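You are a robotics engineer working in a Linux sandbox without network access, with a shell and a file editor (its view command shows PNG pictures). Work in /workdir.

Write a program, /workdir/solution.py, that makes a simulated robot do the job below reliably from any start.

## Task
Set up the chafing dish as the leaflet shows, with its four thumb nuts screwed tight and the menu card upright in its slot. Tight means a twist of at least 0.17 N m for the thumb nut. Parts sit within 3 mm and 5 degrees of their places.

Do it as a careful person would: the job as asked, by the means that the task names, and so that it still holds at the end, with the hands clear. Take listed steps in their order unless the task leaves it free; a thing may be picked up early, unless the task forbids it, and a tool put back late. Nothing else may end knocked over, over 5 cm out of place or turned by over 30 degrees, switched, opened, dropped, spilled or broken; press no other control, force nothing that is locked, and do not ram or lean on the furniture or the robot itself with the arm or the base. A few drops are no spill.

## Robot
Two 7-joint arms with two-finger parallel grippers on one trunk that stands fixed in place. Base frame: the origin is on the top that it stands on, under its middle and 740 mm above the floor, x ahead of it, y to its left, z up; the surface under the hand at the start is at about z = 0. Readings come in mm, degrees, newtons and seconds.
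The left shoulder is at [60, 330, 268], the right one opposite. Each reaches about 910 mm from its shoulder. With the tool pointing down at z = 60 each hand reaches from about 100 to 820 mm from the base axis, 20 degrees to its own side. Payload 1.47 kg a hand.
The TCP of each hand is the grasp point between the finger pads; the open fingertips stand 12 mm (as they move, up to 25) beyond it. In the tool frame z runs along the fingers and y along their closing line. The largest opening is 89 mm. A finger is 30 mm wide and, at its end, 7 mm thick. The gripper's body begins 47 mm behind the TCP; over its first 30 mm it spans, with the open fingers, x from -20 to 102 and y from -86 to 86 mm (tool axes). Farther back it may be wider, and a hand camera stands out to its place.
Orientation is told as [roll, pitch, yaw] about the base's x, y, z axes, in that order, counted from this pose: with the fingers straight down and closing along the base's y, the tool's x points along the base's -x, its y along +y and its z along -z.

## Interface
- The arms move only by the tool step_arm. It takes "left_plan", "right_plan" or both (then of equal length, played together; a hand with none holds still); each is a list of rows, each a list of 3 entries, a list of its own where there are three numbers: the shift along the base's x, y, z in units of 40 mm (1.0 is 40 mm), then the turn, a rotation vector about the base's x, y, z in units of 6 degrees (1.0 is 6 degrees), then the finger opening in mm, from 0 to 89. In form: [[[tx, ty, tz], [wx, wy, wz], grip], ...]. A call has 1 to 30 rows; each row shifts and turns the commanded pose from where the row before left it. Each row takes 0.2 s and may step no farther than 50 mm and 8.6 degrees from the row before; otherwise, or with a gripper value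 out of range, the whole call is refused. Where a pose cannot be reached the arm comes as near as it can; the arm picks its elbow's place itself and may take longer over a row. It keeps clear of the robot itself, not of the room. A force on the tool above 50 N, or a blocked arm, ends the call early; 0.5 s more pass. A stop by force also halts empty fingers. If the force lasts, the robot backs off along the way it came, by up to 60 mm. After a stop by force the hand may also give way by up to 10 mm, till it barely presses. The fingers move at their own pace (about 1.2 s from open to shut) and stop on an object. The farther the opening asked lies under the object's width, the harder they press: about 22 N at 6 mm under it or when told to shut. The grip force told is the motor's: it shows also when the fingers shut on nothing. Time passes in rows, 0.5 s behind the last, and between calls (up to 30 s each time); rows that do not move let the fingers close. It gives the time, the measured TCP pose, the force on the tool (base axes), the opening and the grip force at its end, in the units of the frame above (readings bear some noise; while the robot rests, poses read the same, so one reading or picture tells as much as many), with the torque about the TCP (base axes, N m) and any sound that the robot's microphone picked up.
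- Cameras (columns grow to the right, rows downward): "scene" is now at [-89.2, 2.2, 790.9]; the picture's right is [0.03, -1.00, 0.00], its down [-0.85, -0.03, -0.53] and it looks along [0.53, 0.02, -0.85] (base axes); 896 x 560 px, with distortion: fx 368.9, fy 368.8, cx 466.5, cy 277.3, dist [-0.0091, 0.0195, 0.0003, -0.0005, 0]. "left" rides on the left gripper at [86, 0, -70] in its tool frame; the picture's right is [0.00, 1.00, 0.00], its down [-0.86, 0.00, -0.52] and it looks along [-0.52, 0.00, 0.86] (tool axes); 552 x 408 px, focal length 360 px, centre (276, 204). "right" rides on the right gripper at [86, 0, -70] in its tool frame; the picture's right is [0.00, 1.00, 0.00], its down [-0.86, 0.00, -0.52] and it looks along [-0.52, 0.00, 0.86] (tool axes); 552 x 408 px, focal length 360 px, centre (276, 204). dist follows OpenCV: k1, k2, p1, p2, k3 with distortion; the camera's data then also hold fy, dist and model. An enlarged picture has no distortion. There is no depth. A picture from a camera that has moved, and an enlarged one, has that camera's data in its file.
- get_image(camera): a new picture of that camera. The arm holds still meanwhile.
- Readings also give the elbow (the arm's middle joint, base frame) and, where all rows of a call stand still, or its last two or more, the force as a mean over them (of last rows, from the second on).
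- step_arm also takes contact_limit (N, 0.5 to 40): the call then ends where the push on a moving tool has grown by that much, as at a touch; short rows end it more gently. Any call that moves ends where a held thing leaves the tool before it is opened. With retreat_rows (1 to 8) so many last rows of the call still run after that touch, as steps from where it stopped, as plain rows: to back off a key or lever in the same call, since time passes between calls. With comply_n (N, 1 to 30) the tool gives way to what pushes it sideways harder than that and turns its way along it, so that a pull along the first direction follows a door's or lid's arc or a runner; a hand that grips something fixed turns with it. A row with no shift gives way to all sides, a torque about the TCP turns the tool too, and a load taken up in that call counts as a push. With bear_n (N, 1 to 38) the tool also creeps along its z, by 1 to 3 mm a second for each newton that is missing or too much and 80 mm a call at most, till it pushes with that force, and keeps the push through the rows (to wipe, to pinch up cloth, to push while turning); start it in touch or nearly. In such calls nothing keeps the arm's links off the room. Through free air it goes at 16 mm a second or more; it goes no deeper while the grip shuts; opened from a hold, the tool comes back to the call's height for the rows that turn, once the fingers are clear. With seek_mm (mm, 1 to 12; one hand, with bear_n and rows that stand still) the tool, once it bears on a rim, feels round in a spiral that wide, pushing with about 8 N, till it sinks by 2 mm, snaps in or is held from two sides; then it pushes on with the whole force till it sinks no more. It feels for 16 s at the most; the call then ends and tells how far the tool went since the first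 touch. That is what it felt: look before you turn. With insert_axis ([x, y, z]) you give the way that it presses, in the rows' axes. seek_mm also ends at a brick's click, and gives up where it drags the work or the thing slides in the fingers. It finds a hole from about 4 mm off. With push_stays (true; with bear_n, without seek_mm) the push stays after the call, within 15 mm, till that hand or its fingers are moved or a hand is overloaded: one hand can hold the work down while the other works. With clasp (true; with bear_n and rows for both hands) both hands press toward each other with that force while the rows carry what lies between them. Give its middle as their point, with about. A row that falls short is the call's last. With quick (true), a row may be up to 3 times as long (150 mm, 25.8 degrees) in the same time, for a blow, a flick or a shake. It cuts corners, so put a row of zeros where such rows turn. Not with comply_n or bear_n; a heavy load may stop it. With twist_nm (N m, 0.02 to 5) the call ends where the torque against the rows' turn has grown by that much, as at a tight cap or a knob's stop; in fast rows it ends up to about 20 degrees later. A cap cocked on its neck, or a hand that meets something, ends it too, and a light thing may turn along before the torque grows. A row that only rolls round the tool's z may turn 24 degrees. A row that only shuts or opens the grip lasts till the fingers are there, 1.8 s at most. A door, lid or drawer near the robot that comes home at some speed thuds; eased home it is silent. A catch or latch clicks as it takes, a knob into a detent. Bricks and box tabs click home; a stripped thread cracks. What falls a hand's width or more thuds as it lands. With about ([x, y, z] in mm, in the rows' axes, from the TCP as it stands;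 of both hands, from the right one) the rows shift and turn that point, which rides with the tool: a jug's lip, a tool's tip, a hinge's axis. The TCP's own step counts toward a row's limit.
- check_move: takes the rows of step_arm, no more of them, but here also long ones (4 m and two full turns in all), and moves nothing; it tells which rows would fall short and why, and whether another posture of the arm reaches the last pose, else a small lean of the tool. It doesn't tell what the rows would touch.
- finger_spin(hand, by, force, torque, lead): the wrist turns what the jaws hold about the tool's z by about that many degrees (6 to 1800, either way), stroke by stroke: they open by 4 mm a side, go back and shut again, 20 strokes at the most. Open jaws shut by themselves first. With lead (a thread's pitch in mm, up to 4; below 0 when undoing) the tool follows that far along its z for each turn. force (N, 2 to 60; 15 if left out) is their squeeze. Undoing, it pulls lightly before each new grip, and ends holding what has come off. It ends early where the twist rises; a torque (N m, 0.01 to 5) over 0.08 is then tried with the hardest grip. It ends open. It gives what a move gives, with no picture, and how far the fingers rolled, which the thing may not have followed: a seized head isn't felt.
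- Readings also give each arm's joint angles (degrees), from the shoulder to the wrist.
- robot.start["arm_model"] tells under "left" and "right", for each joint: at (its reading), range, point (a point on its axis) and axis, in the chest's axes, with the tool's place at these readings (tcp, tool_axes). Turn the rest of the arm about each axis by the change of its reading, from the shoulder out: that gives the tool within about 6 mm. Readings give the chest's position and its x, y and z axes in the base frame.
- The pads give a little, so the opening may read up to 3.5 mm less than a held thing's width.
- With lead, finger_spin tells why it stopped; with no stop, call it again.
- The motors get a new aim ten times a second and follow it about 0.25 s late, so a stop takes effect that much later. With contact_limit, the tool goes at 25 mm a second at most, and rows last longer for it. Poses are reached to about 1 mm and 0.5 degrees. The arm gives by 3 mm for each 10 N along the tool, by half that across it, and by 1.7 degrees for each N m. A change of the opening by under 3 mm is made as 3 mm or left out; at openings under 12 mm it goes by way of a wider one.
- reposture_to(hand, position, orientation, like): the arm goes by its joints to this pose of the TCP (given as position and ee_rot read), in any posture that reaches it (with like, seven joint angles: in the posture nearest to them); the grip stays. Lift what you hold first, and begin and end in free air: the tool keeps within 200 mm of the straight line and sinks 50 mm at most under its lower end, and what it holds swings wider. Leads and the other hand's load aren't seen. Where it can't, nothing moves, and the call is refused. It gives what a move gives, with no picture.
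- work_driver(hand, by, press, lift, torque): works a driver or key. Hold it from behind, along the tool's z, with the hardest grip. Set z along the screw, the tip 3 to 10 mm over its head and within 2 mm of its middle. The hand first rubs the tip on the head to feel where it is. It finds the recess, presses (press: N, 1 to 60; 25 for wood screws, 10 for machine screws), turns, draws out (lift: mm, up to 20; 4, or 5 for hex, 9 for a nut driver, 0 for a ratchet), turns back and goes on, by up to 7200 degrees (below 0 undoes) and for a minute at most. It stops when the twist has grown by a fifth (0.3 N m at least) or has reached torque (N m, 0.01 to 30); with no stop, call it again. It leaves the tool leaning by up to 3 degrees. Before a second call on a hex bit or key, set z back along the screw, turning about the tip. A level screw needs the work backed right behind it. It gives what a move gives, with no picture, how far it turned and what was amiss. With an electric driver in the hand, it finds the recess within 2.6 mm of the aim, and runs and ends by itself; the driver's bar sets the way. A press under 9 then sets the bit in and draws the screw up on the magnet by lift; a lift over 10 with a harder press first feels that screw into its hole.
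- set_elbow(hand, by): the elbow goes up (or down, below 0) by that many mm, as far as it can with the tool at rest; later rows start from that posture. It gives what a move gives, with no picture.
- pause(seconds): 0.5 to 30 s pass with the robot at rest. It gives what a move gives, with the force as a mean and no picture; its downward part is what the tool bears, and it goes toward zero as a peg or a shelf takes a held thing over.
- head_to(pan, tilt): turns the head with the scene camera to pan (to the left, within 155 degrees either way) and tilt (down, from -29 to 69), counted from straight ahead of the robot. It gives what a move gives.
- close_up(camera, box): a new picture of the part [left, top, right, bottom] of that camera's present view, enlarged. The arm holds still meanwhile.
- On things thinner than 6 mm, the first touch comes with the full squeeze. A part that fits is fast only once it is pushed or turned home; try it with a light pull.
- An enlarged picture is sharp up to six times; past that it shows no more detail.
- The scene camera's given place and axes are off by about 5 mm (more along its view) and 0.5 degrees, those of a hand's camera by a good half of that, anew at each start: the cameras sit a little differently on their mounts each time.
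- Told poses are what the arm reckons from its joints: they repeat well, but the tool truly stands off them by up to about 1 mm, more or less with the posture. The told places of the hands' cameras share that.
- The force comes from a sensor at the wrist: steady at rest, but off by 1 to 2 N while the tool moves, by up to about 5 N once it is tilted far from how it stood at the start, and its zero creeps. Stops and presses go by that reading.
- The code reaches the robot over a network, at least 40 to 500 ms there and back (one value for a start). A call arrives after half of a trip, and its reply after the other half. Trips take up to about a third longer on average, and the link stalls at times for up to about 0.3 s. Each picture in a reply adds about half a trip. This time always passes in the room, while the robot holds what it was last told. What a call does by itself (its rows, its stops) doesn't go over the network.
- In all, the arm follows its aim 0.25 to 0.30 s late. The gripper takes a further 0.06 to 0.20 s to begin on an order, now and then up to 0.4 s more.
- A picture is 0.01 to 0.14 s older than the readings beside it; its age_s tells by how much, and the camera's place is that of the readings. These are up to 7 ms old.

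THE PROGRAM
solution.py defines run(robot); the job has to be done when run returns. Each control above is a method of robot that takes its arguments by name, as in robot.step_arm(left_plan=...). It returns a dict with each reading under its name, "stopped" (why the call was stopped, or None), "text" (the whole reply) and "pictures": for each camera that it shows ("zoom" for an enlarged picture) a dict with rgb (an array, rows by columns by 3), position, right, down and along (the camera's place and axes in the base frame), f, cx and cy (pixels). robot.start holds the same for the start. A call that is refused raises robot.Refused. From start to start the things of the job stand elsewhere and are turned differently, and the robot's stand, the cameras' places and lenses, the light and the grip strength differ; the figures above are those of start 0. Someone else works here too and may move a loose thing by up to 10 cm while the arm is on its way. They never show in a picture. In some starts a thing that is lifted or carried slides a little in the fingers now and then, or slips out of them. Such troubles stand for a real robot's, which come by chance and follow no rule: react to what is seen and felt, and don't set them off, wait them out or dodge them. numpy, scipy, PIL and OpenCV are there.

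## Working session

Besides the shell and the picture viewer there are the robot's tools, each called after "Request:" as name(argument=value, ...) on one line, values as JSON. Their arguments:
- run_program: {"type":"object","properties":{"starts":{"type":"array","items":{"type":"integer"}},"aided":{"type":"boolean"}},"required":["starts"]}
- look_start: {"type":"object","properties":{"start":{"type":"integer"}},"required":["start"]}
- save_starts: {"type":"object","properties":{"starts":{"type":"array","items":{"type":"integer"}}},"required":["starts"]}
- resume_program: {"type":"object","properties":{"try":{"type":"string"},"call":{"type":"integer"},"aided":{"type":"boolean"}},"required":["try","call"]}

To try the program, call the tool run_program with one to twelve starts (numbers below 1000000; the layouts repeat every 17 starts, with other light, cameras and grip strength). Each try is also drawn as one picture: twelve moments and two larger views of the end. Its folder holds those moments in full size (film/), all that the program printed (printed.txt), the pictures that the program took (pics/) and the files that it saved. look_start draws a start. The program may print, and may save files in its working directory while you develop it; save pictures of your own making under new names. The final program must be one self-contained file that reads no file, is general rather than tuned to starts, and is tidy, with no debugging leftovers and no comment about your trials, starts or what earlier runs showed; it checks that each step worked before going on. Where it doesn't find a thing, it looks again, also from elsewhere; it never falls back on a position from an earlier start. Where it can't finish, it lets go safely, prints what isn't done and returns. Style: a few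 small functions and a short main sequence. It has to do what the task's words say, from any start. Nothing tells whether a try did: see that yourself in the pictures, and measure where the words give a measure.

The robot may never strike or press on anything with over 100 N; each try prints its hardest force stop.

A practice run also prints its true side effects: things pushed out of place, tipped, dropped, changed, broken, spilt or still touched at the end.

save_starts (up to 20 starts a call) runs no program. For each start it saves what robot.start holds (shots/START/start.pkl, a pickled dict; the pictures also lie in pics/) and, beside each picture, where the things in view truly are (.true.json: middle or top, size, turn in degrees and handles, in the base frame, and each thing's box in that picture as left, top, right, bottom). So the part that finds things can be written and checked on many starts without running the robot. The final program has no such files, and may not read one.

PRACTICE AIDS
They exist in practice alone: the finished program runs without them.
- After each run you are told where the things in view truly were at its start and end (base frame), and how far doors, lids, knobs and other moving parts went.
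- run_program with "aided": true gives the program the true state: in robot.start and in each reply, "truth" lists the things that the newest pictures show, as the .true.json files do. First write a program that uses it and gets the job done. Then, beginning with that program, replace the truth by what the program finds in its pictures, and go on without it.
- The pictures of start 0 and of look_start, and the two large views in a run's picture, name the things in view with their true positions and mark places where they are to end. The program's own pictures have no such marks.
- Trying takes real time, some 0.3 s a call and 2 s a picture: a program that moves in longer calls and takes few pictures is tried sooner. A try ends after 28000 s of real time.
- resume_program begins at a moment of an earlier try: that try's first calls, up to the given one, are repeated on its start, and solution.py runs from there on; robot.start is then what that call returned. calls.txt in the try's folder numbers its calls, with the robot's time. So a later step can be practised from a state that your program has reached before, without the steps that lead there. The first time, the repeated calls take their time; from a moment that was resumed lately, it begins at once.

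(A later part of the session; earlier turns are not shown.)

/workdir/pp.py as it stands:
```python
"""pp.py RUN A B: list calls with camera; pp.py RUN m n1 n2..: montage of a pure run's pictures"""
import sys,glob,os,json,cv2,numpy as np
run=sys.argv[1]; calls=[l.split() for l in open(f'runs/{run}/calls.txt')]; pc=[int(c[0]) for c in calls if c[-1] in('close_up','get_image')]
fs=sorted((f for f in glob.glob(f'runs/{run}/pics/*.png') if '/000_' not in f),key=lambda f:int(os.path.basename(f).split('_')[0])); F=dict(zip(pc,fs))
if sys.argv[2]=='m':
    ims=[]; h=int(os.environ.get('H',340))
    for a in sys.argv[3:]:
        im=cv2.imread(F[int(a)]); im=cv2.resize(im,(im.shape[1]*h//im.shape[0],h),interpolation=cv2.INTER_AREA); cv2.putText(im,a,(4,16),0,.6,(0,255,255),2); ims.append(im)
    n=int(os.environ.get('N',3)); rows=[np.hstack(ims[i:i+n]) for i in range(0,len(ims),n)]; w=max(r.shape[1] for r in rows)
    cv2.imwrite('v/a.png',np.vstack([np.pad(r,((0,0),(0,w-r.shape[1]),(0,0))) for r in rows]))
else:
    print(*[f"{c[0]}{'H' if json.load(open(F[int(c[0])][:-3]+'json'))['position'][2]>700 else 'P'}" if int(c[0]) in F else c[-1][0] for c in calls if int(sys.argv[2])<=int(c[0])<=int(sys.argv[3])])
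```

```bash
cd /workdir && cat src/g_handling.py
```

```text
# ---------------------------------------------------------------- taking and setting down

RISE = 100
UNWOUND = -35                                       # from this angle, the right wrist can turn on by half a turn
PRESS = {"insert_axis": [0, 0, -1]}
ASIDE = ((0, 0), (0, 0), (1.2, 0.5), (-1.2, -0.5), (-0.5, 1.2), (0.5, -1.2))


@dataclass
class Seat:
    """Where a part belongs on its base, and how deep it goes in."""
    kind: Kind
    base: Part
    local: np.ndarray
    depth: float
    slack: float                                    # a touch higher than this over the seat is on its rim

    @property
    def pose(self):
        return self.base.pose @ self.local

    @property
    def rise(self):
        return self.depth + headroom(self.kind)


@dataclass
class Plan:
    cost: float
    arm: Arm
    part: Part
    hold: Hold
    joints: np.ndarray


def headroom(kind):
    """How high over a surface a part is brought before it is lowered."""
    return max(60, kind.droop + 25)


def blindness(T):
    """A cost for tool poses in which the hand's camera looks too far off the plumb line to see what is under it."""
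    return max(0, 130 - lean(T @ CAMERA)) * 0.6


def effort(arm, part, goal, start, end):
    """A cost for turning the joints and the part on its way to `goal`; a nut needs room for the wrist to turn on."""
    cramped = max(0, arm.side * end[6] - UNWOUND) * (part.kind is NUT)
    return abs(end - start).max() / 40 + norm(turn_between(part.pose, goal)) * part.kind.size / 1000 + cramped / 4


def plan_move(cell, parts, goal, rise, holds=None, turning=True):
    """The easiest way to take one of these parts that also serves to set it down at `goal`; None if there is none."""
    kind, best, known = parts[0].kind, None, {}
    ends = [goal @ pose(yaw=yaw) for yaw in turns_of(kind) if turning or not yaw]
    rooms = {(arm, held): arm.room(but=parts * held) for arm in cell.arms for held in (False, True)}

    def access(arm, T, gap, height, held):
        key = arm, gap, (T.round(2) + 0.0).tobytes()
        if key not in known:
            known[key] = arm.access(T, gap, height, rooms[arm, held])
        return known[key]

    for hold, arm, part in product(sorted(holds or kind.holds, key=attrgetter("cost")), cell.arms, parts):
        if best and hold.cost >= best.cost:
            break
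        downward = [end for end in ends if end[2] @ hold.grasp[:, 2] < -0.2]
        take = downward and access(arm, part.pose @ hold.outside, hold.width + hold.berth, RISE, False)
        for end in downward if take else ():
            put = access(arm, end @ hold.grasp, hold.width + 9, rise, True)
            if put:
                cost = hold.cost + take.cost + put.cost + effort(arm, part, end, take.joints, put.joints)
                cost += sum(blindness(T @ hold.grasp) for T in (part.pose, end))
                if not best or cost < best.cost:
                    best = Plan(cost, arm, part, hold, take.joints)
    return best


def glide(arm, T, **options):
    stopped = arm.slide(T, **options)
    if stopped:
        raise Trouble(f"the {arm.name} hand was stopped: {stopped}")


def settle(arm, goal, size, slack, limit=8):
    """Takes what the fingers hold to about `slack` from pose `goal`; small steps are halved, as they overshoot."""
    glide(arm, goal @ inv(arm.carried), contact_limit=limit)
    for enough in np.linspace(slack, max(slack, 0.9), 10):
        held = arm.tool @ arm.carried
        miss, turn, middle = (goal - held)[:2, 3], turn_between(held, goal), pose(*held[:3, 3])
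        turn *= abs(turn) > 110 * enough / max(size, 80)
        if norm(miss) < enough and not turn.any():
            break
        glide(arm, middle @ from_twist(0.55 * np.r_[miss, 0, turn]) @ inv(middle) @ arm.tool)


def finger_axes(arm):
    """Upright axes at the pads, with y along the closing line."""
    line = arm.tool[:3, 1]
    ahead = np.cross(line, [0, 0, 1]) / norm(line[:2])
    return from_axes(ahead, line, np.cross(ahead, line), apply(arm.tool, [0, 0, 12]))


def aligned(cell, picture):
    """The picture, with its camera's place corrected so that it shows the stand where that is known to be."""
    stand = cell.group(cell.tray)
    fit(stand, [picture], FIXED, None, cell.solids(but=stand), 3, [3, 3, 4, 0.2, 0.2, 0.2])
    return picture


def head_views(cell, part):
    """The head's picture of a part at the stand; none of a nut, which it shows too coarsely."""
    return [] if part.kind is NUT else [aligned(cell, cell.look(part.corners))]


def check_load(arm, more=()):
    """Sees whether the part still lies in the fingers as it did, and if not, how it lies now."""
    cell, part, axes = arm.cell, arm.load, finger_axes(arm)
    pictures = [arm.look(part.corners)] + head_views(cell, part) + [aligned(cell, picture) for picture in more]
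    solids, small = cell.solids(but=[part]), part.kind.size < 100
    best = fit([part], pictures, np.full(6, 0.1), solids=solids, reach=2)
    best.quality += 0.1 * small
    slips = (product((0, 10, 20, 30, 40), [0], (0, -12, 12)) if small
             else product([0], (0, -6, 6, -12, 12, -18, 18, -24, 24), (0, -7, 7, -16, 16)))
    slips = [axes @ pose(0, 0, -sunk, 0, pitch, roll) @ inv(axes) for sunk, roll, pitch in slips]
    for starts, enough in ((slips[:1], 1), (slips[1:], 0.72)):
        best = best_fit(best, [part], starts, enough, pictures, [1.5, 0.3, 5, 3, 6, 2], axes, solids, 8)
    if not is_sure(part.kind, best, 0.9):
        raise Trouble(f"it can't be seen how the {part.kind.name} lies in the fingers")
    part.pose = best.move @ part.pose
    arm.carried = inv(arm.tool) @ part.pose


def is_gone(cell, parts):
    """Whether the head has a view of where these parts should be, and doesn't see them there."""
    seen = fit(parts, [cell.look(parts[0].corners)], NEAR, None, cell.solids(but=parts), 3)
    return seen.count > 40 and not is_sure(parts[0].kind, seen, 0.75)


def follow(cell, part, picture, reach):
    """Refits the part, and moves what is on it along; tells whether it is there, as a hidden nut is taken to be."""
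    found = refit(cell, [part], [picture], reach=reach)
    if found:
        move_all([other for other in cell.parts if other.base is part], found.move)
    return found is not None or part.kind is NUT and not in_plain_view(cell, part, picture)


def approach(plan):
    """Brings the open fingers down round the part, following it by eye; for the card, which may lean, its rack."""
    cell, arm, part, hold, large = plan.arm.cell, plan.arm, plan.part, plan.hold, plan.part.kind.size > 200
    guide = part.base if part.kind is CARD and part.base else part
    tips = apply(part.pose @ hold.outside, oblong(30, 0, fingertip(hold.width)))
    height = np.clip(part.corners[:, 2].max() - tips[:, 2].min() + 10, 0, RISE - 20)
    if large and not follow(cell, part, overlook(arm, part), 12):
        raise missing(part)
    arm.travel(plan.joints)
    arm.stay(gap=max(hold.width + 30, 70))
    for reach in (3, 3, 3) if large else (12, 5, 5, 5):
        if not follow(cell, guide, arm.look(guide.corners), reach) and (not large or is_gone(cell, [part])):
            break
        target = backed(part.pose @ hold.outside, height)
        if distance(arm.tool, target) < 3:
            return glide(arm, part.pose @ hold.grasp, contact_limit=6)
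        glide(arm, target, gap=hold.width + hold.berth, contact_limit=10 if lean(part.pose) > 1 else None)
    raise missing(guide)


def lift(arm):
    """Lifts the load straight up till it is free of what is round it and, if the way is open, of what it lay within."""
    load, room, heights = arm.load, arm.room(), range(35, 150, 15)
    if load.kind is LEG and 5 < lean(load.pose) < 40:
        glide(arm, shifted(arm.tool, *20 * load.pose[:3, 2]), pace=8, contact_limit=15)
    middle, half = load.kind.box
    points = points_in([(load.pose @ pose(*middle), half)])
    plays = [room.clearance(points + [0, 0, z]) for z in heights]
    rims = [part.corners[:, 2].max() for part in arm.cell.parts if part is not load and covers(part, load.middle)]
    least = max(rims) - points[:, 2].min() if rims and min(plays) > 2 else 0
    height = next((z for z, play in zip(heights, plays) if z > least and play > 12), 150)
    glide(arm, shifted(arm.tool, z=height + load.kind.droop), pace=12, contact_limit=30)


def check_way_up(cell, nut, picture, quality):
    """Makes sure that a nut which seems upright, and fits a close picture this well, isn't upside down."""
    twin = Part(NUT, nut.pose @ NUT.twins[0])
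    rival = fit([twin], [picture], solids=cell.solids([nut])).quality
    if rival > max(0.75, quality):
        nut.pose = twin.pose
        raise Trouble("the thumb nut lies upside down")
    if quality < max(0.65, rival):
        raise missing(nut)


def grip(plan):
    """Shuts the fingers on the part, which they centre between them."""
    arm, part = plan.arm, plan.part
    arm.stay(gap=0)
    arm.width, arm.carried = plan.hold.width, inv(arm.tool) @ part.pose
    arm.carried[1, 3] -= (arm.carried @ plan.hold.grasp)[1, 3]
    part.pose = arm.tool @ arm.carried


def pick(plan):
    cell, arm, part = plan.arm.cell, plan.arm, plan.part
    plan.hold.cost += 12
    approach(plan)
    if part.kind is PAN:                            # its handle is low: the pads need all of it
        arm.stay(gap=10)
        arm.slide(arm.tool @ pose(z=5), pace=1.5, contact_limit=3)
    grip(plan)
    picture, spread = arm.look(part.corners), [2, 2, 0.01, 0.5, 0.05, 2] if lean(part.pose) < 1 else [2, 2, 1, 3, 1, 3]
    seen = refit(cell, [part], [picture], spread, finger_axes(arm), 4)
    if part.kind is NUT and lean(part.pose) < 20 and in_plain_view(cell, part, picture):
        check_way_up(cell, part, picture, seen.quality if seen else 0)
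    if abs(arm.gap - arm.width) > (6 if part.kind is NUT else 2.5):
        raise missing(part)
    plan.hold.cost -= 12
    arm.load, arm.carried, part.base = part, inv(arm.tool) @ part.pose, None
    if plan.hold.entry:
        glide(arm, arm.tool @ pose(z=-plan.hold.entry), contact_limit=15)
    lift(arm)


def on_edge(arm, T):
    """A posture that holds the load over pose T nearly on its edge, where it has less leverage, or None."""
    room, grip = arm.room(), pose(*(T @ inv(arm.carried))[:3, 3])
    axis = np.cross(T[:3, 3] - grip[:3, 3], [0, 0, 1])
    inward = -arm.side * np.sign(axis @ grip[:3, 3])
    for angle in (65, 50, 35):
        turn = grip @ from_twist(np.r_[0, 0, 0, angle * axis / norm(axis)]) @ inv(grip)
        way = arm.access(shifted(turn @ T @ inv(arm.carried), z=60), arm.width, 0, room)
        if way:
            return np.clip(way.joints + np.r_[np.zeros(6), 55 * inward], *LIMITS)
    return None


def way_over(arm, goal, rise):
    """The handiest of the load's like turns for coming down to `goal` and the posture for it, or None."""
    room, ways = arm.room(), []
    for turn in turns_of(arm.load.kind):
        end = goal @ pose(yaw=turn)
        way = arm.access(end @ inv(arm.carried), arm.width + 5, rise, room, -1.2)
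        if way:
            ways.append((way.cost + effort(arm, arm.load, end, arm.joints, way.joints), turn, way.joints))
    return min(ways, key=itemgetter(0))[1:] if ways else None


def carry(arm, goal, rise):
    """Takes the load to `rise` over `goal`, the long frame on its edge; tells by which turn it will sit there."""
    way = way_over(arm, goal, rise)
    if not way:
        raise Trouble(f"the {arm.load.kind.name} can't be set down as it is held")
    turn, joints = way
    if arm.load.kind is FRAME and norm((arm.load.pose - goal)[:2, 3]) > 100:
        for via in [on_edge(arm, levelled(T, goal[2, 3] + rise)) for T in (arm.load.pose, goal @ pose(yaw=turn))]:
            if via is not None and arm.route(via) is not None:
                arm.travel(via)
    arm.travel(joints)
    return turn


def sight(arm, picture, level):
    """Corrects the place of the stand by how the picture shows its parts up to about this level."""
    cell, stand = arm.cell, arm.cell.group(arm.cell.tray)
    low = [part for part in stand if part.pose[2, 3] < level + 50]
    if arm.load:
        picture.fingers += [(frame, half + 2) for frame, half in arm.load.solids]
    found = refit(cell, low, [picture], STILL, reach=2.5) or refit(cell, low, [picture], NEAR)
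    if found:
        move_all([part for part in stand if part not in low], found.move)
    elif is_gone(cell, stand):
        raise missing(cell.tray)
    cell.tray.lost = False


def hover(arm, seat, aside):
    """Brings the load, by eye, to just over its seat; the other hand looks at the frame's far end."""
    turn = carry(arm, seat.pose, seat.rise)
    for height, slack in ((18, 2), (5, 0.4)):
        if seat.kind.droop and arm.gap > arm.width + 3.5:
            set_down(arm, [])
            raise Trouble(f"the {seat.kind.name} has prised the fingers apart and needs a new grip")
        far_end = 2 * arm.load.middle - finger_axes(arm)[:3, 3]
        more = hand_views(arm.cell, far_end, 240) if seat.kind is FRAME and slack < 1 else ()
        sight(arm, arm.look(), seat.pose[2, 3])
        check_load(arm, more)
        settle(arm, shifted(seat.pose @ pose(yaw=turn), *aside, seat.depth + height), seat.kind.size, slack)


def lower(arm, level, limit=6):
    """Lowers the load till it touches; tells how far over `level` it then is."""
    arm.slide(shifted(arm.tool, z=level - 6 - arm.load.pose[2, 3]), pace=3, contact_limit=limit)
    return arm.load.pose[2, 3] - level


def insert(arm, seat):
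    """Lowers the load into its seat, feeling for the way in if it lands on the rim."""
    level = seat.pose[2, 3]
    if lower(arm, level) > seat.slack and lower(arm, level) > seat.slack:
        arm.stay(10, bear_n=8, seek_mm=3, **PRESS)
        arm.slide(shifted(arm.tool, z=3))
        if lower(arm, level) > seat.slack:
            raise Trouble(f"the {seat.kind.name} doesn't go in")


def withdraw(arm):
    """Opens the fingers and draws them back."""
    arm.load = None
    arm.stay(gap=max(arm.opening, arm.gap + 9))
    glide(arm, backed(arm.tool, 25), pace=8)
    glide(arm, shifted(arm.tool, z=RISE - 25), gap=max(arm.opening, 50))


def still_holds(arm):
    """After a mishap: lets the fingers shut, and tells whether the load is still between them."""
    part, arm.load = arm.load, None
    arm.stay(6)
    if arm.gap > 2:
        arm.load, arm.width = part, min(arm.width, arm.gap)
    else:
        part.pose, part.lost = levelled(part.pose), True
    return arm.load is not None


def deliver(arm, seat, enter=insert):
    """Brings the load into its seat, trying afresh if it slides or lands on the rim."""
    cell = arm.cell
    for aside in ASIDE:
        if not way_over(arm, seat.pose, seat.rise):
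            break
        try:
            hover(arm, seat, aside)
            return enter(arm, seat)
        except Trouble as trouble:
            if not (arm.load and still_holds(arm)):
                raise
            print(f"Trying again: {trouble}")
        glide(arm, shifted(arm.tool, z=max(10, seat.pose[2, 3] + seat.rise - arm.load.pose[2, 3])), pace=8)
        if cell.tray.lost:
            relocate(cell, cell.tray, [arm.look(), cell.look(area_corners(around(cell.tray.middle, 240)))])
    raise Trouble(f"the {seat.kind.name} can't be brought into its seat")


def free_spots(cell, part, turn=EYE):
    """Poses, nearest first, at which the part has room on the table where something as large has stood."""
    room = Room(FURNITURE[1:] + cell.solids(but=[part]))
    turned = Part(part.kind, turn @ pose(*-part.kind.box[0]))
    for spot in sorted(cell.spots, key=lambda spot: norm(spot.middle - part.middle)):
        placed = turned.moved(shifted(spot.pose, z=-turned.corners[:, 2].min()))
        if spot.kind.holds and spot.kind.size > 0.9 * part.kind.size and room.clearance(points_in(placed.solids)) > 10:
            yield placed.pose


def set_down(arm, goals):
    """Puts the load on the table at the first of the poses that the arm can reach, or else on what is under it."""
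    part, goal = arm.load, next((T for T in goals if way_over(arm, T, headroom(arm.load.kind))), None)
    if goal is not None:
        carry(arm, goal, headroom(part.kind))
    lower(arm, -30)
    withdraw(arm)
    part.lost = True


def clear_hands(cell):
    """Frees the hands of what they hold and takes them away from things."""
    for arm in cell.arms:
        if arm.load and still_holds(arm):
            set_down(arm, free_spots(cell, arm.load))
        if arm.room().clearance(*placed_balls(arm.side, arm.joints, hand_balls(arm.gap))) < 20:
            withdraw(arm)
        arm.park()


def bother(cell, part, seat):
    """The cost of the easiest way to bring the part to its seat."""
    plan = plan_move(cell, [part], seat.pose, seat.rise)
    return plan.cost if plan else 999


def plan_drag(cell, part, goal):
    return plan_move(cell, [part], goal, RISE, part.kind.drags, False)


def drag(plan, goal):
    """Slides a part, without lifting it, by as much as it lies off `goal`."""
    arm, part, move = plan.arm, plan.part, goal @ inv(plan.part.pose)
    approach(plan)
    part.lost = True
    goal = move @ part.pose
    grip(plan)
    with suppress(Trouble):
        settle(arm, goal, part.kind.size, 0.6, 25)
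    part.pose = levelled(arm.tool @ arm.carried, goal[2, 3])
    withdraw(arm)


def on_table(cell, part):
    """Whether the part is about within the ground between the robot and where things first stood."""
    ground = np.vstack([thing.corners for thing in cell.spots + [cell.tray]] + [oblong(200, 800, 0, 100)])
    ground = cv2.convexHull(ground[:, :2].astype("f"))
    return all(cv2.pointPolygonTest(ground, corner, True) > -48 for corner in part.corners[:, :2].tolist())


def ease(cell, part, shifts, cost):
    """Slides a part by that one of the shifts which lessens cost() most; tells whether any was worth it."""
    start, others, ways = part.pose, cell.solids(but=[part]), []
    worth = cost() - 12
    for x, y in shifts if worth > 25 else ():
        moved = [part.moved(pose(k * x, k * y, 4.5)) for k in (0.5, 1)]
        if all(gap_between(one.solids, others) > 4 and on_table(cell, one) for one in moved):
            part.pose = goal = shifted(start, x, y)
            price, part.pose = cost() + np.hypot(x, y) / 20, start
            if price < worth and (plan := plan_drag(cell, part, goal)):
                ways.append((price + plan.cost / 2, plan, goal))
    if ways:
        _, plan, goal = min(ways, key=itemgetter(0))
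        drag(plan, goal)
        part.lost = not refit(cell, [part], [overlook(plan.arm, part)], reach=12)
    return bool(ways)


def relays(cell, part):
    """Plans and goals for taking the part to a free spot: upright, on its side or, at the worst, still upside down."""
    rooms = [(arm, arm.room()) for arm in cell.arms]
    holds = [hold for hold in part.kind.holds + (scooping(part) if part.kind is NUT else [])
             if any(arm.access(part.pose @ hold.grasp, hold.width + hold.berth, 0, room) for arm, room in rooms)]
    turns = [EYE] + [pose(yaw=yaw, pitch=90) for yaw in range(0, 360, 45) if part.kind.topples > 90]
    goals = [T for turn in turns for T in list(free_spots(cell, part, turn))[:3]]
    if lean(part.pose) > 135:
        goals += [T for T in free_spots(cell, part, pose(pitch=180)) if distance(T, part.pose) > 30]
    for goal in goals if holds else ():
        if plan := plan_move(cell, [part], goal, headroom(part.kind), holds):
            yield plan, goal


def relay(cell, part, seat):
    """Takes a part that lies awkwardly to a pose on the table that is better for it; tells whether there was one."""
    way = None
    for plan, goal in relays(cell, part):
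        if plan_move(cell, [Part(part.kind, goal)], seat.pose, seat.rise):
            way = plan, goal
            break
        if lean(part.pose) > 135:
            way = way or (plan, goal)
    if way:
        pick(way[0])
        set_down(way[0].arm, [way[1]])
    return bool(way)
```

```bash
cd /workdir && export OMP_NUM_THREADS=1 && N=4 H=330 python pp.py 049_start268 m 690 691 694 695 696 706 716 717 721 723 725 728
```

```text
(no output)
```

View /workdir/v/a.png

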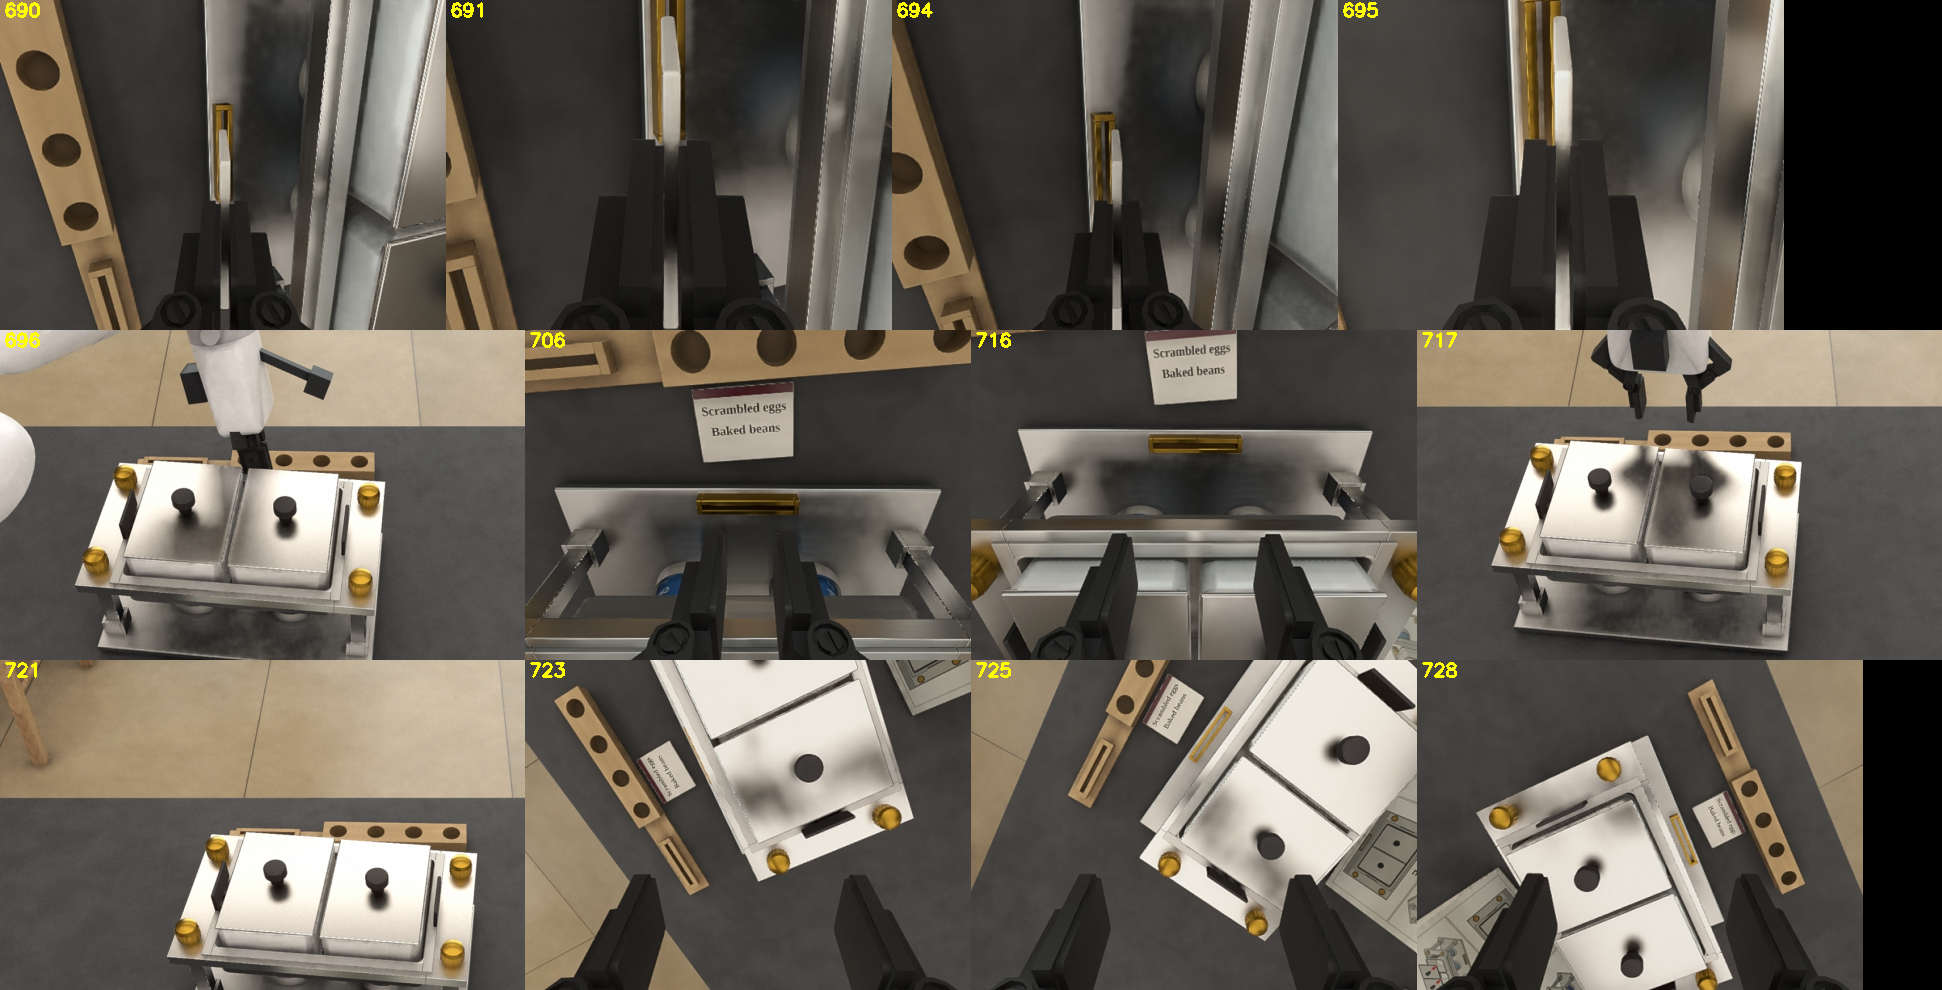

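```bash
cd /workdir && sed -n 684,708p runs/049_start268/calls.txt | cut -c1-420; ls runs/049_start268 runs/049_start268/film; cat pl.py
```

```text
684 1574.1 s step_arm
685 1575.8 s step_arm
686 1575.9 s close_up
687 1578.1 s step_arm
688 1579.2 s reposture_to
689 1580.7 s reposture_to
690 1580.9 s close_up
691 1581.1 s close_up
692 1581.4 s close_up
693 1584.1 s step_arm
694 1584.3 s close_up
695 1584.6 s close_up
696 1584.8 s close_up
697 1586.7 s step_arm
698 1587.5 s step_arm
699 1588.4 s step_arm
700 1590.1 s step_arm
701 1591.2 s step_arm
702 1592.7 s step_arm
703 1594.0 s step_arm
704 1596.7 s reposture_to
705 1598.2 s step_arm
706 1598.3 s close_up
707 1601.5 s step_arm
708 1605.0 s step_arm
runs/049_start268:
calls.txt
film
film.png
pics
printed.txt
solution.py

runs/049_start268/film:
00_0s.png
01_62s.png
02_110s.png
03_209s.png
04_291s.png
05_406s.png
06_591s.png
07_1045s.png
08_1403s.png
09_1728s.png
10_2022s.png
11_2308s.png
"""pictures of a pure run"""
import glob,os,json,cv2,numpy as np
import prog as P
def pics(run):
    calls=[l.split() for l in open(f'runs/{run}/calls.txt')]; pc=[int(c[0]) for c in calls if c[-1] in('close_up','get_image')]
    fs=sorted((f for f in glob.glob(f'runs/{run}/pics/*.png') if '/000_' not in f),key=lambda f:int(os.path.basename(f).split('_')[0])); return dict(zip(pc,fs))
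def pic(run,n):
    f=pics(run)[n]; d=json.load(open(f[:-3]+'json')); d['rgb']=cv2.imread(f)[:,:,::-1].copy(); return P.Picture(d,P.EYE,[])
```

```bash
cd /workdir && cat src/b_parts.py
```

```text
# ---------------------------------------------------------------- the kit

GREY, YELLOW = 0, 1


def edge_rows(points, tangents, sign, channel):
    """Edge samples; sign tells whether the inside is higher (1) or lower (-1) in the channel, or either (0)."""
    tangents = tangents / norm(tangents, axis=1)[:, None]
    return np.c_[points, tangents, np.full(len(points), sign), np.full(len(points), channel)]


def outline(corners, count, sign, channel=GREY):
    """Samples spread evenly round a polygon that runs anticlockwise as the camera sees it."""
    sides = np.roll(corners, -1, 0) - corners
    lengths = norm(sides, axis=1)
    along = (np.arange(count) + 0.5) / count * lengths.sum()
    i = np.searchsorted(lengths.cumsum(), along)
    part = 1 - (lengths.cumsum()[i] - along) / lengths[i]
    return edge_rows(corners[i] + part[:, None] * sides[i], sides[i], sign, channel)


def oblong(width, depth, z, x=0, y=0):
    return np.array([[x + a * width / 2, y + b * depth / 2, z] for a, b in ((-1, -1), (1, -1), (1, 1), (-1, 1))])


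def slim_outline(width, depth, z, sign, channel=GREY, y=0):
    """Samples round a slim oblong, with enough of them on its ends."""
    return outline(oblong(2 * depth, depth, z, y=y), 24, sign, channel) * np.r_[width / depth / 2, np.ones(7)]


def circle(radius, z, x=0, y=0):
    a = np.radians(np.arange(0, 360, 10))
    return np.c_[x + radius * np.cos(a), y + radius * np.sin(a), np.full(len(a), z)]


def rounded(width, depth, z, radius):
    ring = circle(radius, z)
    return ring + np.sign(ring.round(6)) * [width / 2 - radius, depth / 2 - radius, 0]


def block(width, depth, foot, top, x=0, y=0, frame=EYE):
    return frame @ pose(x, y, (foot + top) / 2), np.array([width, depth, top - foot]) / 2


def disc(radius, foot, top, x=0):
    return [block(1.9 * radius, 1.1 * radius, foot, top, frame=pose(x, yaw=yaw)) for yaw in (0, 60, 120)]


def walls(width, depth, thick, foot, top, x=0, y=0):
    return ([block(thick, depth, foot, top, x + s * (width - thick) / 2, y) for s in (-1, 1)]
            + [block(width, thick, foot, top, x, y + s * (depth - thick) / 2) for s in (-1, 1)])


@dataclass(eq=False)
class Hold:
    """A way to take a part: the tool's pose in the part's frame, and the width between the pads."""
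    grasp: np.ndarray
    width: float
    cost: float
    berth: float = 14                               # the fingers come down open by this much more
    entry: float = 0                                # the hand goes in and out by this much along its fingers

    @property
    def outside(self):
        return self.grasp @ pose(z=-self.entry)


@dataclass(eq=False)
class Kind:
    name: str
    size: float
    period: int                                     # it looks the same after this turn; 0 if round
    edges: list
    solids: list
    hulls: list = field(default_factory=list)       # convex bodies seen by their silhouettes
    holds: list = field(default_factory=list)
    drags: list = field(default_factory=list)       # holds for sliding it along
    twins: list = field(default_factory=list)       # poses in which it looks nearly the same
    topples: int = 40                               # the most that it may lean after a fall
    droop: float = 0                                # how far its free end may sag in the fingers
    vague: float = 1                                # its true edges may lie this far from the ones given
    tint: float = -1                                # the least yellowness of its middle

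    @property
    def box(self):
        """The middle and the half sizes of a box round it."""
        corners = Part(self, EYE).corners
        return (corners.min(0) + corners.max(0)) / 2, np.ptp(corners, axis=0) / 2

    @property
    def span(self):
        return 2 * norm(self.box[1])


@dataclass(eq=False)
class Part:
    kind: Kind
    pose: np.ndarray
    base: "Part" = None                             # the part that it sits in or on
    lost: bool = False
    nudges: int = 0

    @property
    def root(self):
        return self.base.root if self.base else self

    @property
    def solids(self):
        return [(self.pose @ frame, half) for frame, half in self.kind.solids]

    @property
    def corners(self):
        return np.vstack([apply(frame, list(product(*zip(-half, half)))) for frame, half in self.solids])

    @property
    def middle(self):
        return apply(self.pose, self.kind.box[0])

    def moved(self, move):
        return Part(self.kind, move @ self.pose)


def turns_of(kind):
    """The turns about its upright axis after which a part looks the same."""
    return range(0, 360, kind.period or 15)


def nearest_like(kind, T, near):
    """Of the poses in which a part looks as it does at T, the one that is turned least from `near`."""
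    return min((T @ pose(yaw=yaw) for yaw in turns_of(kind)), key=lambda like: norm(turn_between(like, near)))


def fingertip(gap):
    """How far the fingertips stand beyond the TCP at this opening."""
    return np.sqrt(55 ** 2 - (gap / 2 - 9) ** 2) - 30


def pad_reach(tilt):
    """How far a tilted pad reaches under its middle."""
    return 15 * (abs(np.cos(np.radians(tilt))) + abs(np.sin(np.radians(tilt))))


def hold_at(pads, width, cost):
    return Hold(pads @ DOWN @ pose(z=15 - fingertip(width)), width, cost)


def from_above(x, y, low, yaw, width, cost=0):
    """Holds at several tilts, in which the fingers reach down to the level `low`."""
    return [hold_at(pose(x, y, low + pad_reach(tilt), yaw, tilt), width, cost + 0.8 * abs(tilt))
            for tilt in range(-48, 49, 12)]


def all_round(low, width, step=15, cost=0):
    return [hold for yaw in range(0, 360, step) for hold in from_above(0, 0, low, yaw, width, cost)]


def both_ways(x, y, low, yaw, width, cost=0):
    return [hold for s, flip in product((-1, 1), (0, 180))
            for hold in from_above(s * x, s * y, low, yaw + flip, width, cost)]


def slanted(levels, tilt, width):
    """Holds that keep the fingers off the table when the part lies on its +x side."""
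    return [hold_at(pose(min(0, width / 2 - 1 - pad_reach(tilt)), 0, z, 0, tilt + more) @ pose(yaw=flip), width,
                    45 + 4 * i + abs(more) / 2)
            for i, z in enumerate(levels) for more in (0, -8, 8) for flip in (0, 180)]


def varied(holds, move=EYE, cost=0, berth=14):
    return [Hold(move @ hold.grasp, hold.width, hold.cost + cost, berth) for hold in holds]


def tight(holds, move=EYE, cost=0):
    """The holds, and at a higher cost the same with the fingers barely open."""
    return varied(holds, move, cost) + varied(holds, move, cost + 25, 8)


def lying(width, levels, length=None):
    """Holds for taking a part that lies on its +x side out of a tight place: across it, or by its ends."""
    low = max(1.5, width / 2 - 10)
    holds = both_ways(0, 0, low, 0, width)[:18] + (both_ways(0, 0, low, 90, length)[:18] if length else [])
    return [hold for z in levels for hold in tight(holds, pose(width / 2, 0, z, pitch=-90), 100 + abs(z - levels[0]))]


def upside_down(level, width):
    """Holds for laying a round part that stands on its head on its side."""
    return [hold for yaw in range(0, 360, 30) for hold in varied(slanted([level], -135, width), pose(yaw=yaw))]


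def scooping(nut):
    """Holds for taking a nut, however it lies, out of a tight place; the flatter ones reach in under the frame."""
    floor = inv(nut.pose) @ pose(*nut.middle[:2], max(0, nut.corners[:, 2].min()))
    return [replace(hold_at(floor @ pose(yaw=yaw) @ pose(off, 0, 3 + pad_reach(tilt), 0, tilt), 22,
                            100 + 0.8 * abs(tilt) + 4 * abs(off)), entry=abs(tilt))
            for yaw, tilt, off in product(range(0, 360, 15), range(-48, 73, 12), (0, -7, 7))]


SOCKETS = [(137 * a, 60 * b) for a, b in CORNERS]
SLOT = pose(0, -102, 12)
BOARD = pose(roll=60) @ pose(y=151.5)
FLANGE = outline(oblong(236, 166, 46), 140, 1)
KNURL = np.vstack([edge_rows(circle(12.4, z), circle(0, 1), 0, GREY) for z in (2.5, 5, 7.5, 10)]
                  + [outline(circle(radius, 0), 24, 0) for radius in (2.8, 3.5, 4.2)])
CAN_UPENDED = pose(z=39.5, roll=180)

TRAY = Kind(
    "burner tray", 310, 360,
    edges=[outline(oblong(310, 202, 12, y=-11), 144, 1), slim_outline(80, 12.8, 24, 1, YELLOW, -102)]
    + [outline(oblong(16.6, 16.6, 34, x, y), 8, -1) for x, y in SOCKETS]
    + [outline(circle(30.5, 24, x), 12, -1) for x in (-55, 55)],
    solids=[block(310, 202, 0, 12, y=-11)] + walls(80, 12.8, 4, 12, 24, y=-102)
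    + [wall for x, y in SOCKETS for wall in walls(24.6, 24.6, 4, 12, 34, x, y)],
    drags=both_ways(0, 0, 14, 90, 56), twins=[pose(y=-22, yaw=180)])
CAN = Kind(
    "fuel can", 58, 0,
    edges=[outline(circle(27.75, 39.8), 36, 0), outline(circle(29.4, 4.5), 32, -1, YELLOW),
           outline(circle(29.4, 35), 32, 1, YELLOW)],
    solids=disc(29, 0, 40),
    holds=all_round(17, 58) + slanted([21], -90, 58) + lying(58, [21], 42) + upside_down(4, 58)
    + tight(all_round(17, 58, 30), pose(z=42, roll=180), 100),
    topples=100)
LEG = Kind(
    "leg", 60, 90,
    edges=[outline(oblong(15.7, 15.7, 100), 20, 0)],
    hulls=[(np.r_[oblong(15.8, 15.8, 0), oblong(15.8, 15.8, 100)], 40, 0, GREY),
           (np.r_[circle(3.1, 104), circle(3.1, 120.2), circle(2.1, 121.2)], 12, 0, GREY)],
    solids=[block(16, 16, 0, 100), block(6, 6, 100, 121)],
    holds=all_round(64, 16, 90) + all_round(79, 16, 90, 6) + slanted([80, 95, 62], -45, 16)
    + slanted([50, 25, 75], -90, 16) + lying(16, [50, 30, 70, 10, 90]),
    twins=[pose(yaw=30), pose(yaw=60), pose(z=100, roll=180)], topples=120)
FRAME = Kind(
    "pan frame", 306, 180,
    edges=[outline(oblong(306, 178, 12), 160, 1), outline(oblong(223, 153, 12), 120, -1)]
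    + [outline(circle(3.9, 12, x, y), 8, -1) for x, y in SOCKETS],
    solids=[block(41.5, 178, 0, 12, x=s * 132.25) for s in (-1, 1)]
    + [block(223, 12.5, 0, 12, y=s * 82.75) for s in (-1, 1)],
    holds=[hold for (low, cost), off in product(((-8, 0), (0.7, 4)), (0, -12, 12))
           for hold in both_ways(132.25, off, low, 90, 41.5, cost + 2 * abs(off))
           + both_ways(off, 82.75, low, 0, 12.5, cost + 2 * abs(off) + 50)],
    drags=[hold for off in (0, -30, 30, -60, 60) for hold in both_ways(132.25, off, 3, 90, 41.5, abs(off) / 6)],
    topples=64)
NUT = Kind(
    "thumb nut", 25, 0,
    edges=[outline(circle(10.65, 17.25), 16, 0), outline(circle(12.15, 12.45), 16, 0), outline(circle(4.4, 0), 12, 0)],
    hulls=[(np.r_[circle(12.3, 0), circle(12.3, 12.45), circle(10.65, 17.25), circle(3, 20)], 32, 1, YELLOW)],
    solids=disc(12.5, 0, 12.5) + disc(10.7, 12.5, 17.5),
    holds=all_round(2.5, 24.5) + slanted([18], -45, 24.5) + slanted([7], -90, 24.5) + upside_down(-2.5, 24.5),
    twins=[pose(z=20, roll=180)], topples=180, tint=0.33)
PAN = Kind(
    "water pan", 236, 180,
    edges=[FLANGE[abs(FLANGE[:, 1]) > 26], outline(rounded(215.4, 145.4, 46, 5), 100, -1)],
    solids=walls(220, 150, 3, 0, 43) + walls(236, 166, 11, 43, 46) + [block(220, 150, 0, 3)]
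    + [block(4, 50, 46, 70, x=s * 116) for s in (-1, 1)],
    holds=both_ways(116, 0, 48, 90, 4),
    drags=both_ways(116, 0, 48, 90, 4) + both_ways(0, 77.5, 34, 0, 11, 10), topples=88, droop=70)
DISH = Kind(
    "food dish", 138, 180,
    edges=[outline(rounded(95, 131, 63.5, 7), 56, -1)],
    hulls=[(np.r_[rounded(99, 135, 4, 9), rounded(101.5, 137.5, 63.5, 10)], 72, 1, GREY)],
    solids=walls(102, 138, 3.5, 0, 64) + [block(102, 138, 0, 3)],
    holds=both_ways(49, 0, 46, 90, 4) + both_ways(0, 67, 46, 0, 4, 30)
    + [hold for a, b in CORNERS for hold in from_above(49 * a, 43 * b, 46, 90 * b, 4, 8)],
    drags=both_ways(0, 67, 50, 0, 4), topples=88)
LID = Kind(
    "dish lid", 138, 180,
    edges=[outline(oblong(100, 138, 10.5), 72, 1)],
    hulls=[(np.r_[circle(12, 20), circle(12, 30)], 20, -1, GREY)],
    solids=[block(100, 138, 8, 11), block(90, 126, 0, 8)] + disc(12, 11, 31),
    holds=all_round(14, 24), drags=all_round(14, 24), topples=64)
CARD = Kind(
    "menu card", 70, 180,
    edges=[slim_outline(69, 4, 55, 1)],
    hulls=[(np.r_[oblong(70, 4, 0), oblong(70, 4, 55)], 48, 1, GREY)],
    solids=[block(70, 4, 0, 55)],
    holds=varied(all_round(43, 4, 180) + all_round(46, 4, 180, 10) + all_round(49, 4, 180, 30), berth=30))
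RACK = Kind(
    "rack", 320, 360,
    edges=[outline(oblong(190, 36, 25, x=-75), 60, 1), outline(oblong(130, 36, 5, x=85), 40, 1)],
    solids=[block(320, 36, 0, 5, x=-10), block(190, 36, 5, 25, x=-75), block(86, 18, 5, 17, x=95)],
    twins=[pose(-150, yaw=180)])
EASEL, TIPPED_EASEL = EASELS = [Kind(
    "leaflet", 426, 360,
    edges=[outline(apply(T @ BOARD, oblong(426, 304, 0)), 72, 1),
           outline(apply(T, oblong(426, 192, 3, y=96.5)), 48, 1)],
    solids=[block(426, 304, -3, 0, frame=T @ BOARD), block(426, 192, 0, 3, y=96.5, frame=T)],
    drags=[Hold(T @ BOARD @ pose(x, 142, -1.5, roll=90) @ pose(yaw=flip), 3, 0, 40)
           for x, flip in product(range(-170, 171, 85), (0, 180))],
    vague=6) for T in (pose(y=-96.5), pose(y=-132, roll=-98.9) @ pose(y=-193))]

IN_RACK = [Part(CARD, pose(95, 0, 5))] + [Part(LEG, pose(-50 * i, 0, 5)) for i in range(4)]
KIT = {TRAY: 1, RACK: 1, FRAME: 1, PAN: 1, DISH: 2, LID: 2, CAN: 2, NUT: 4}
```

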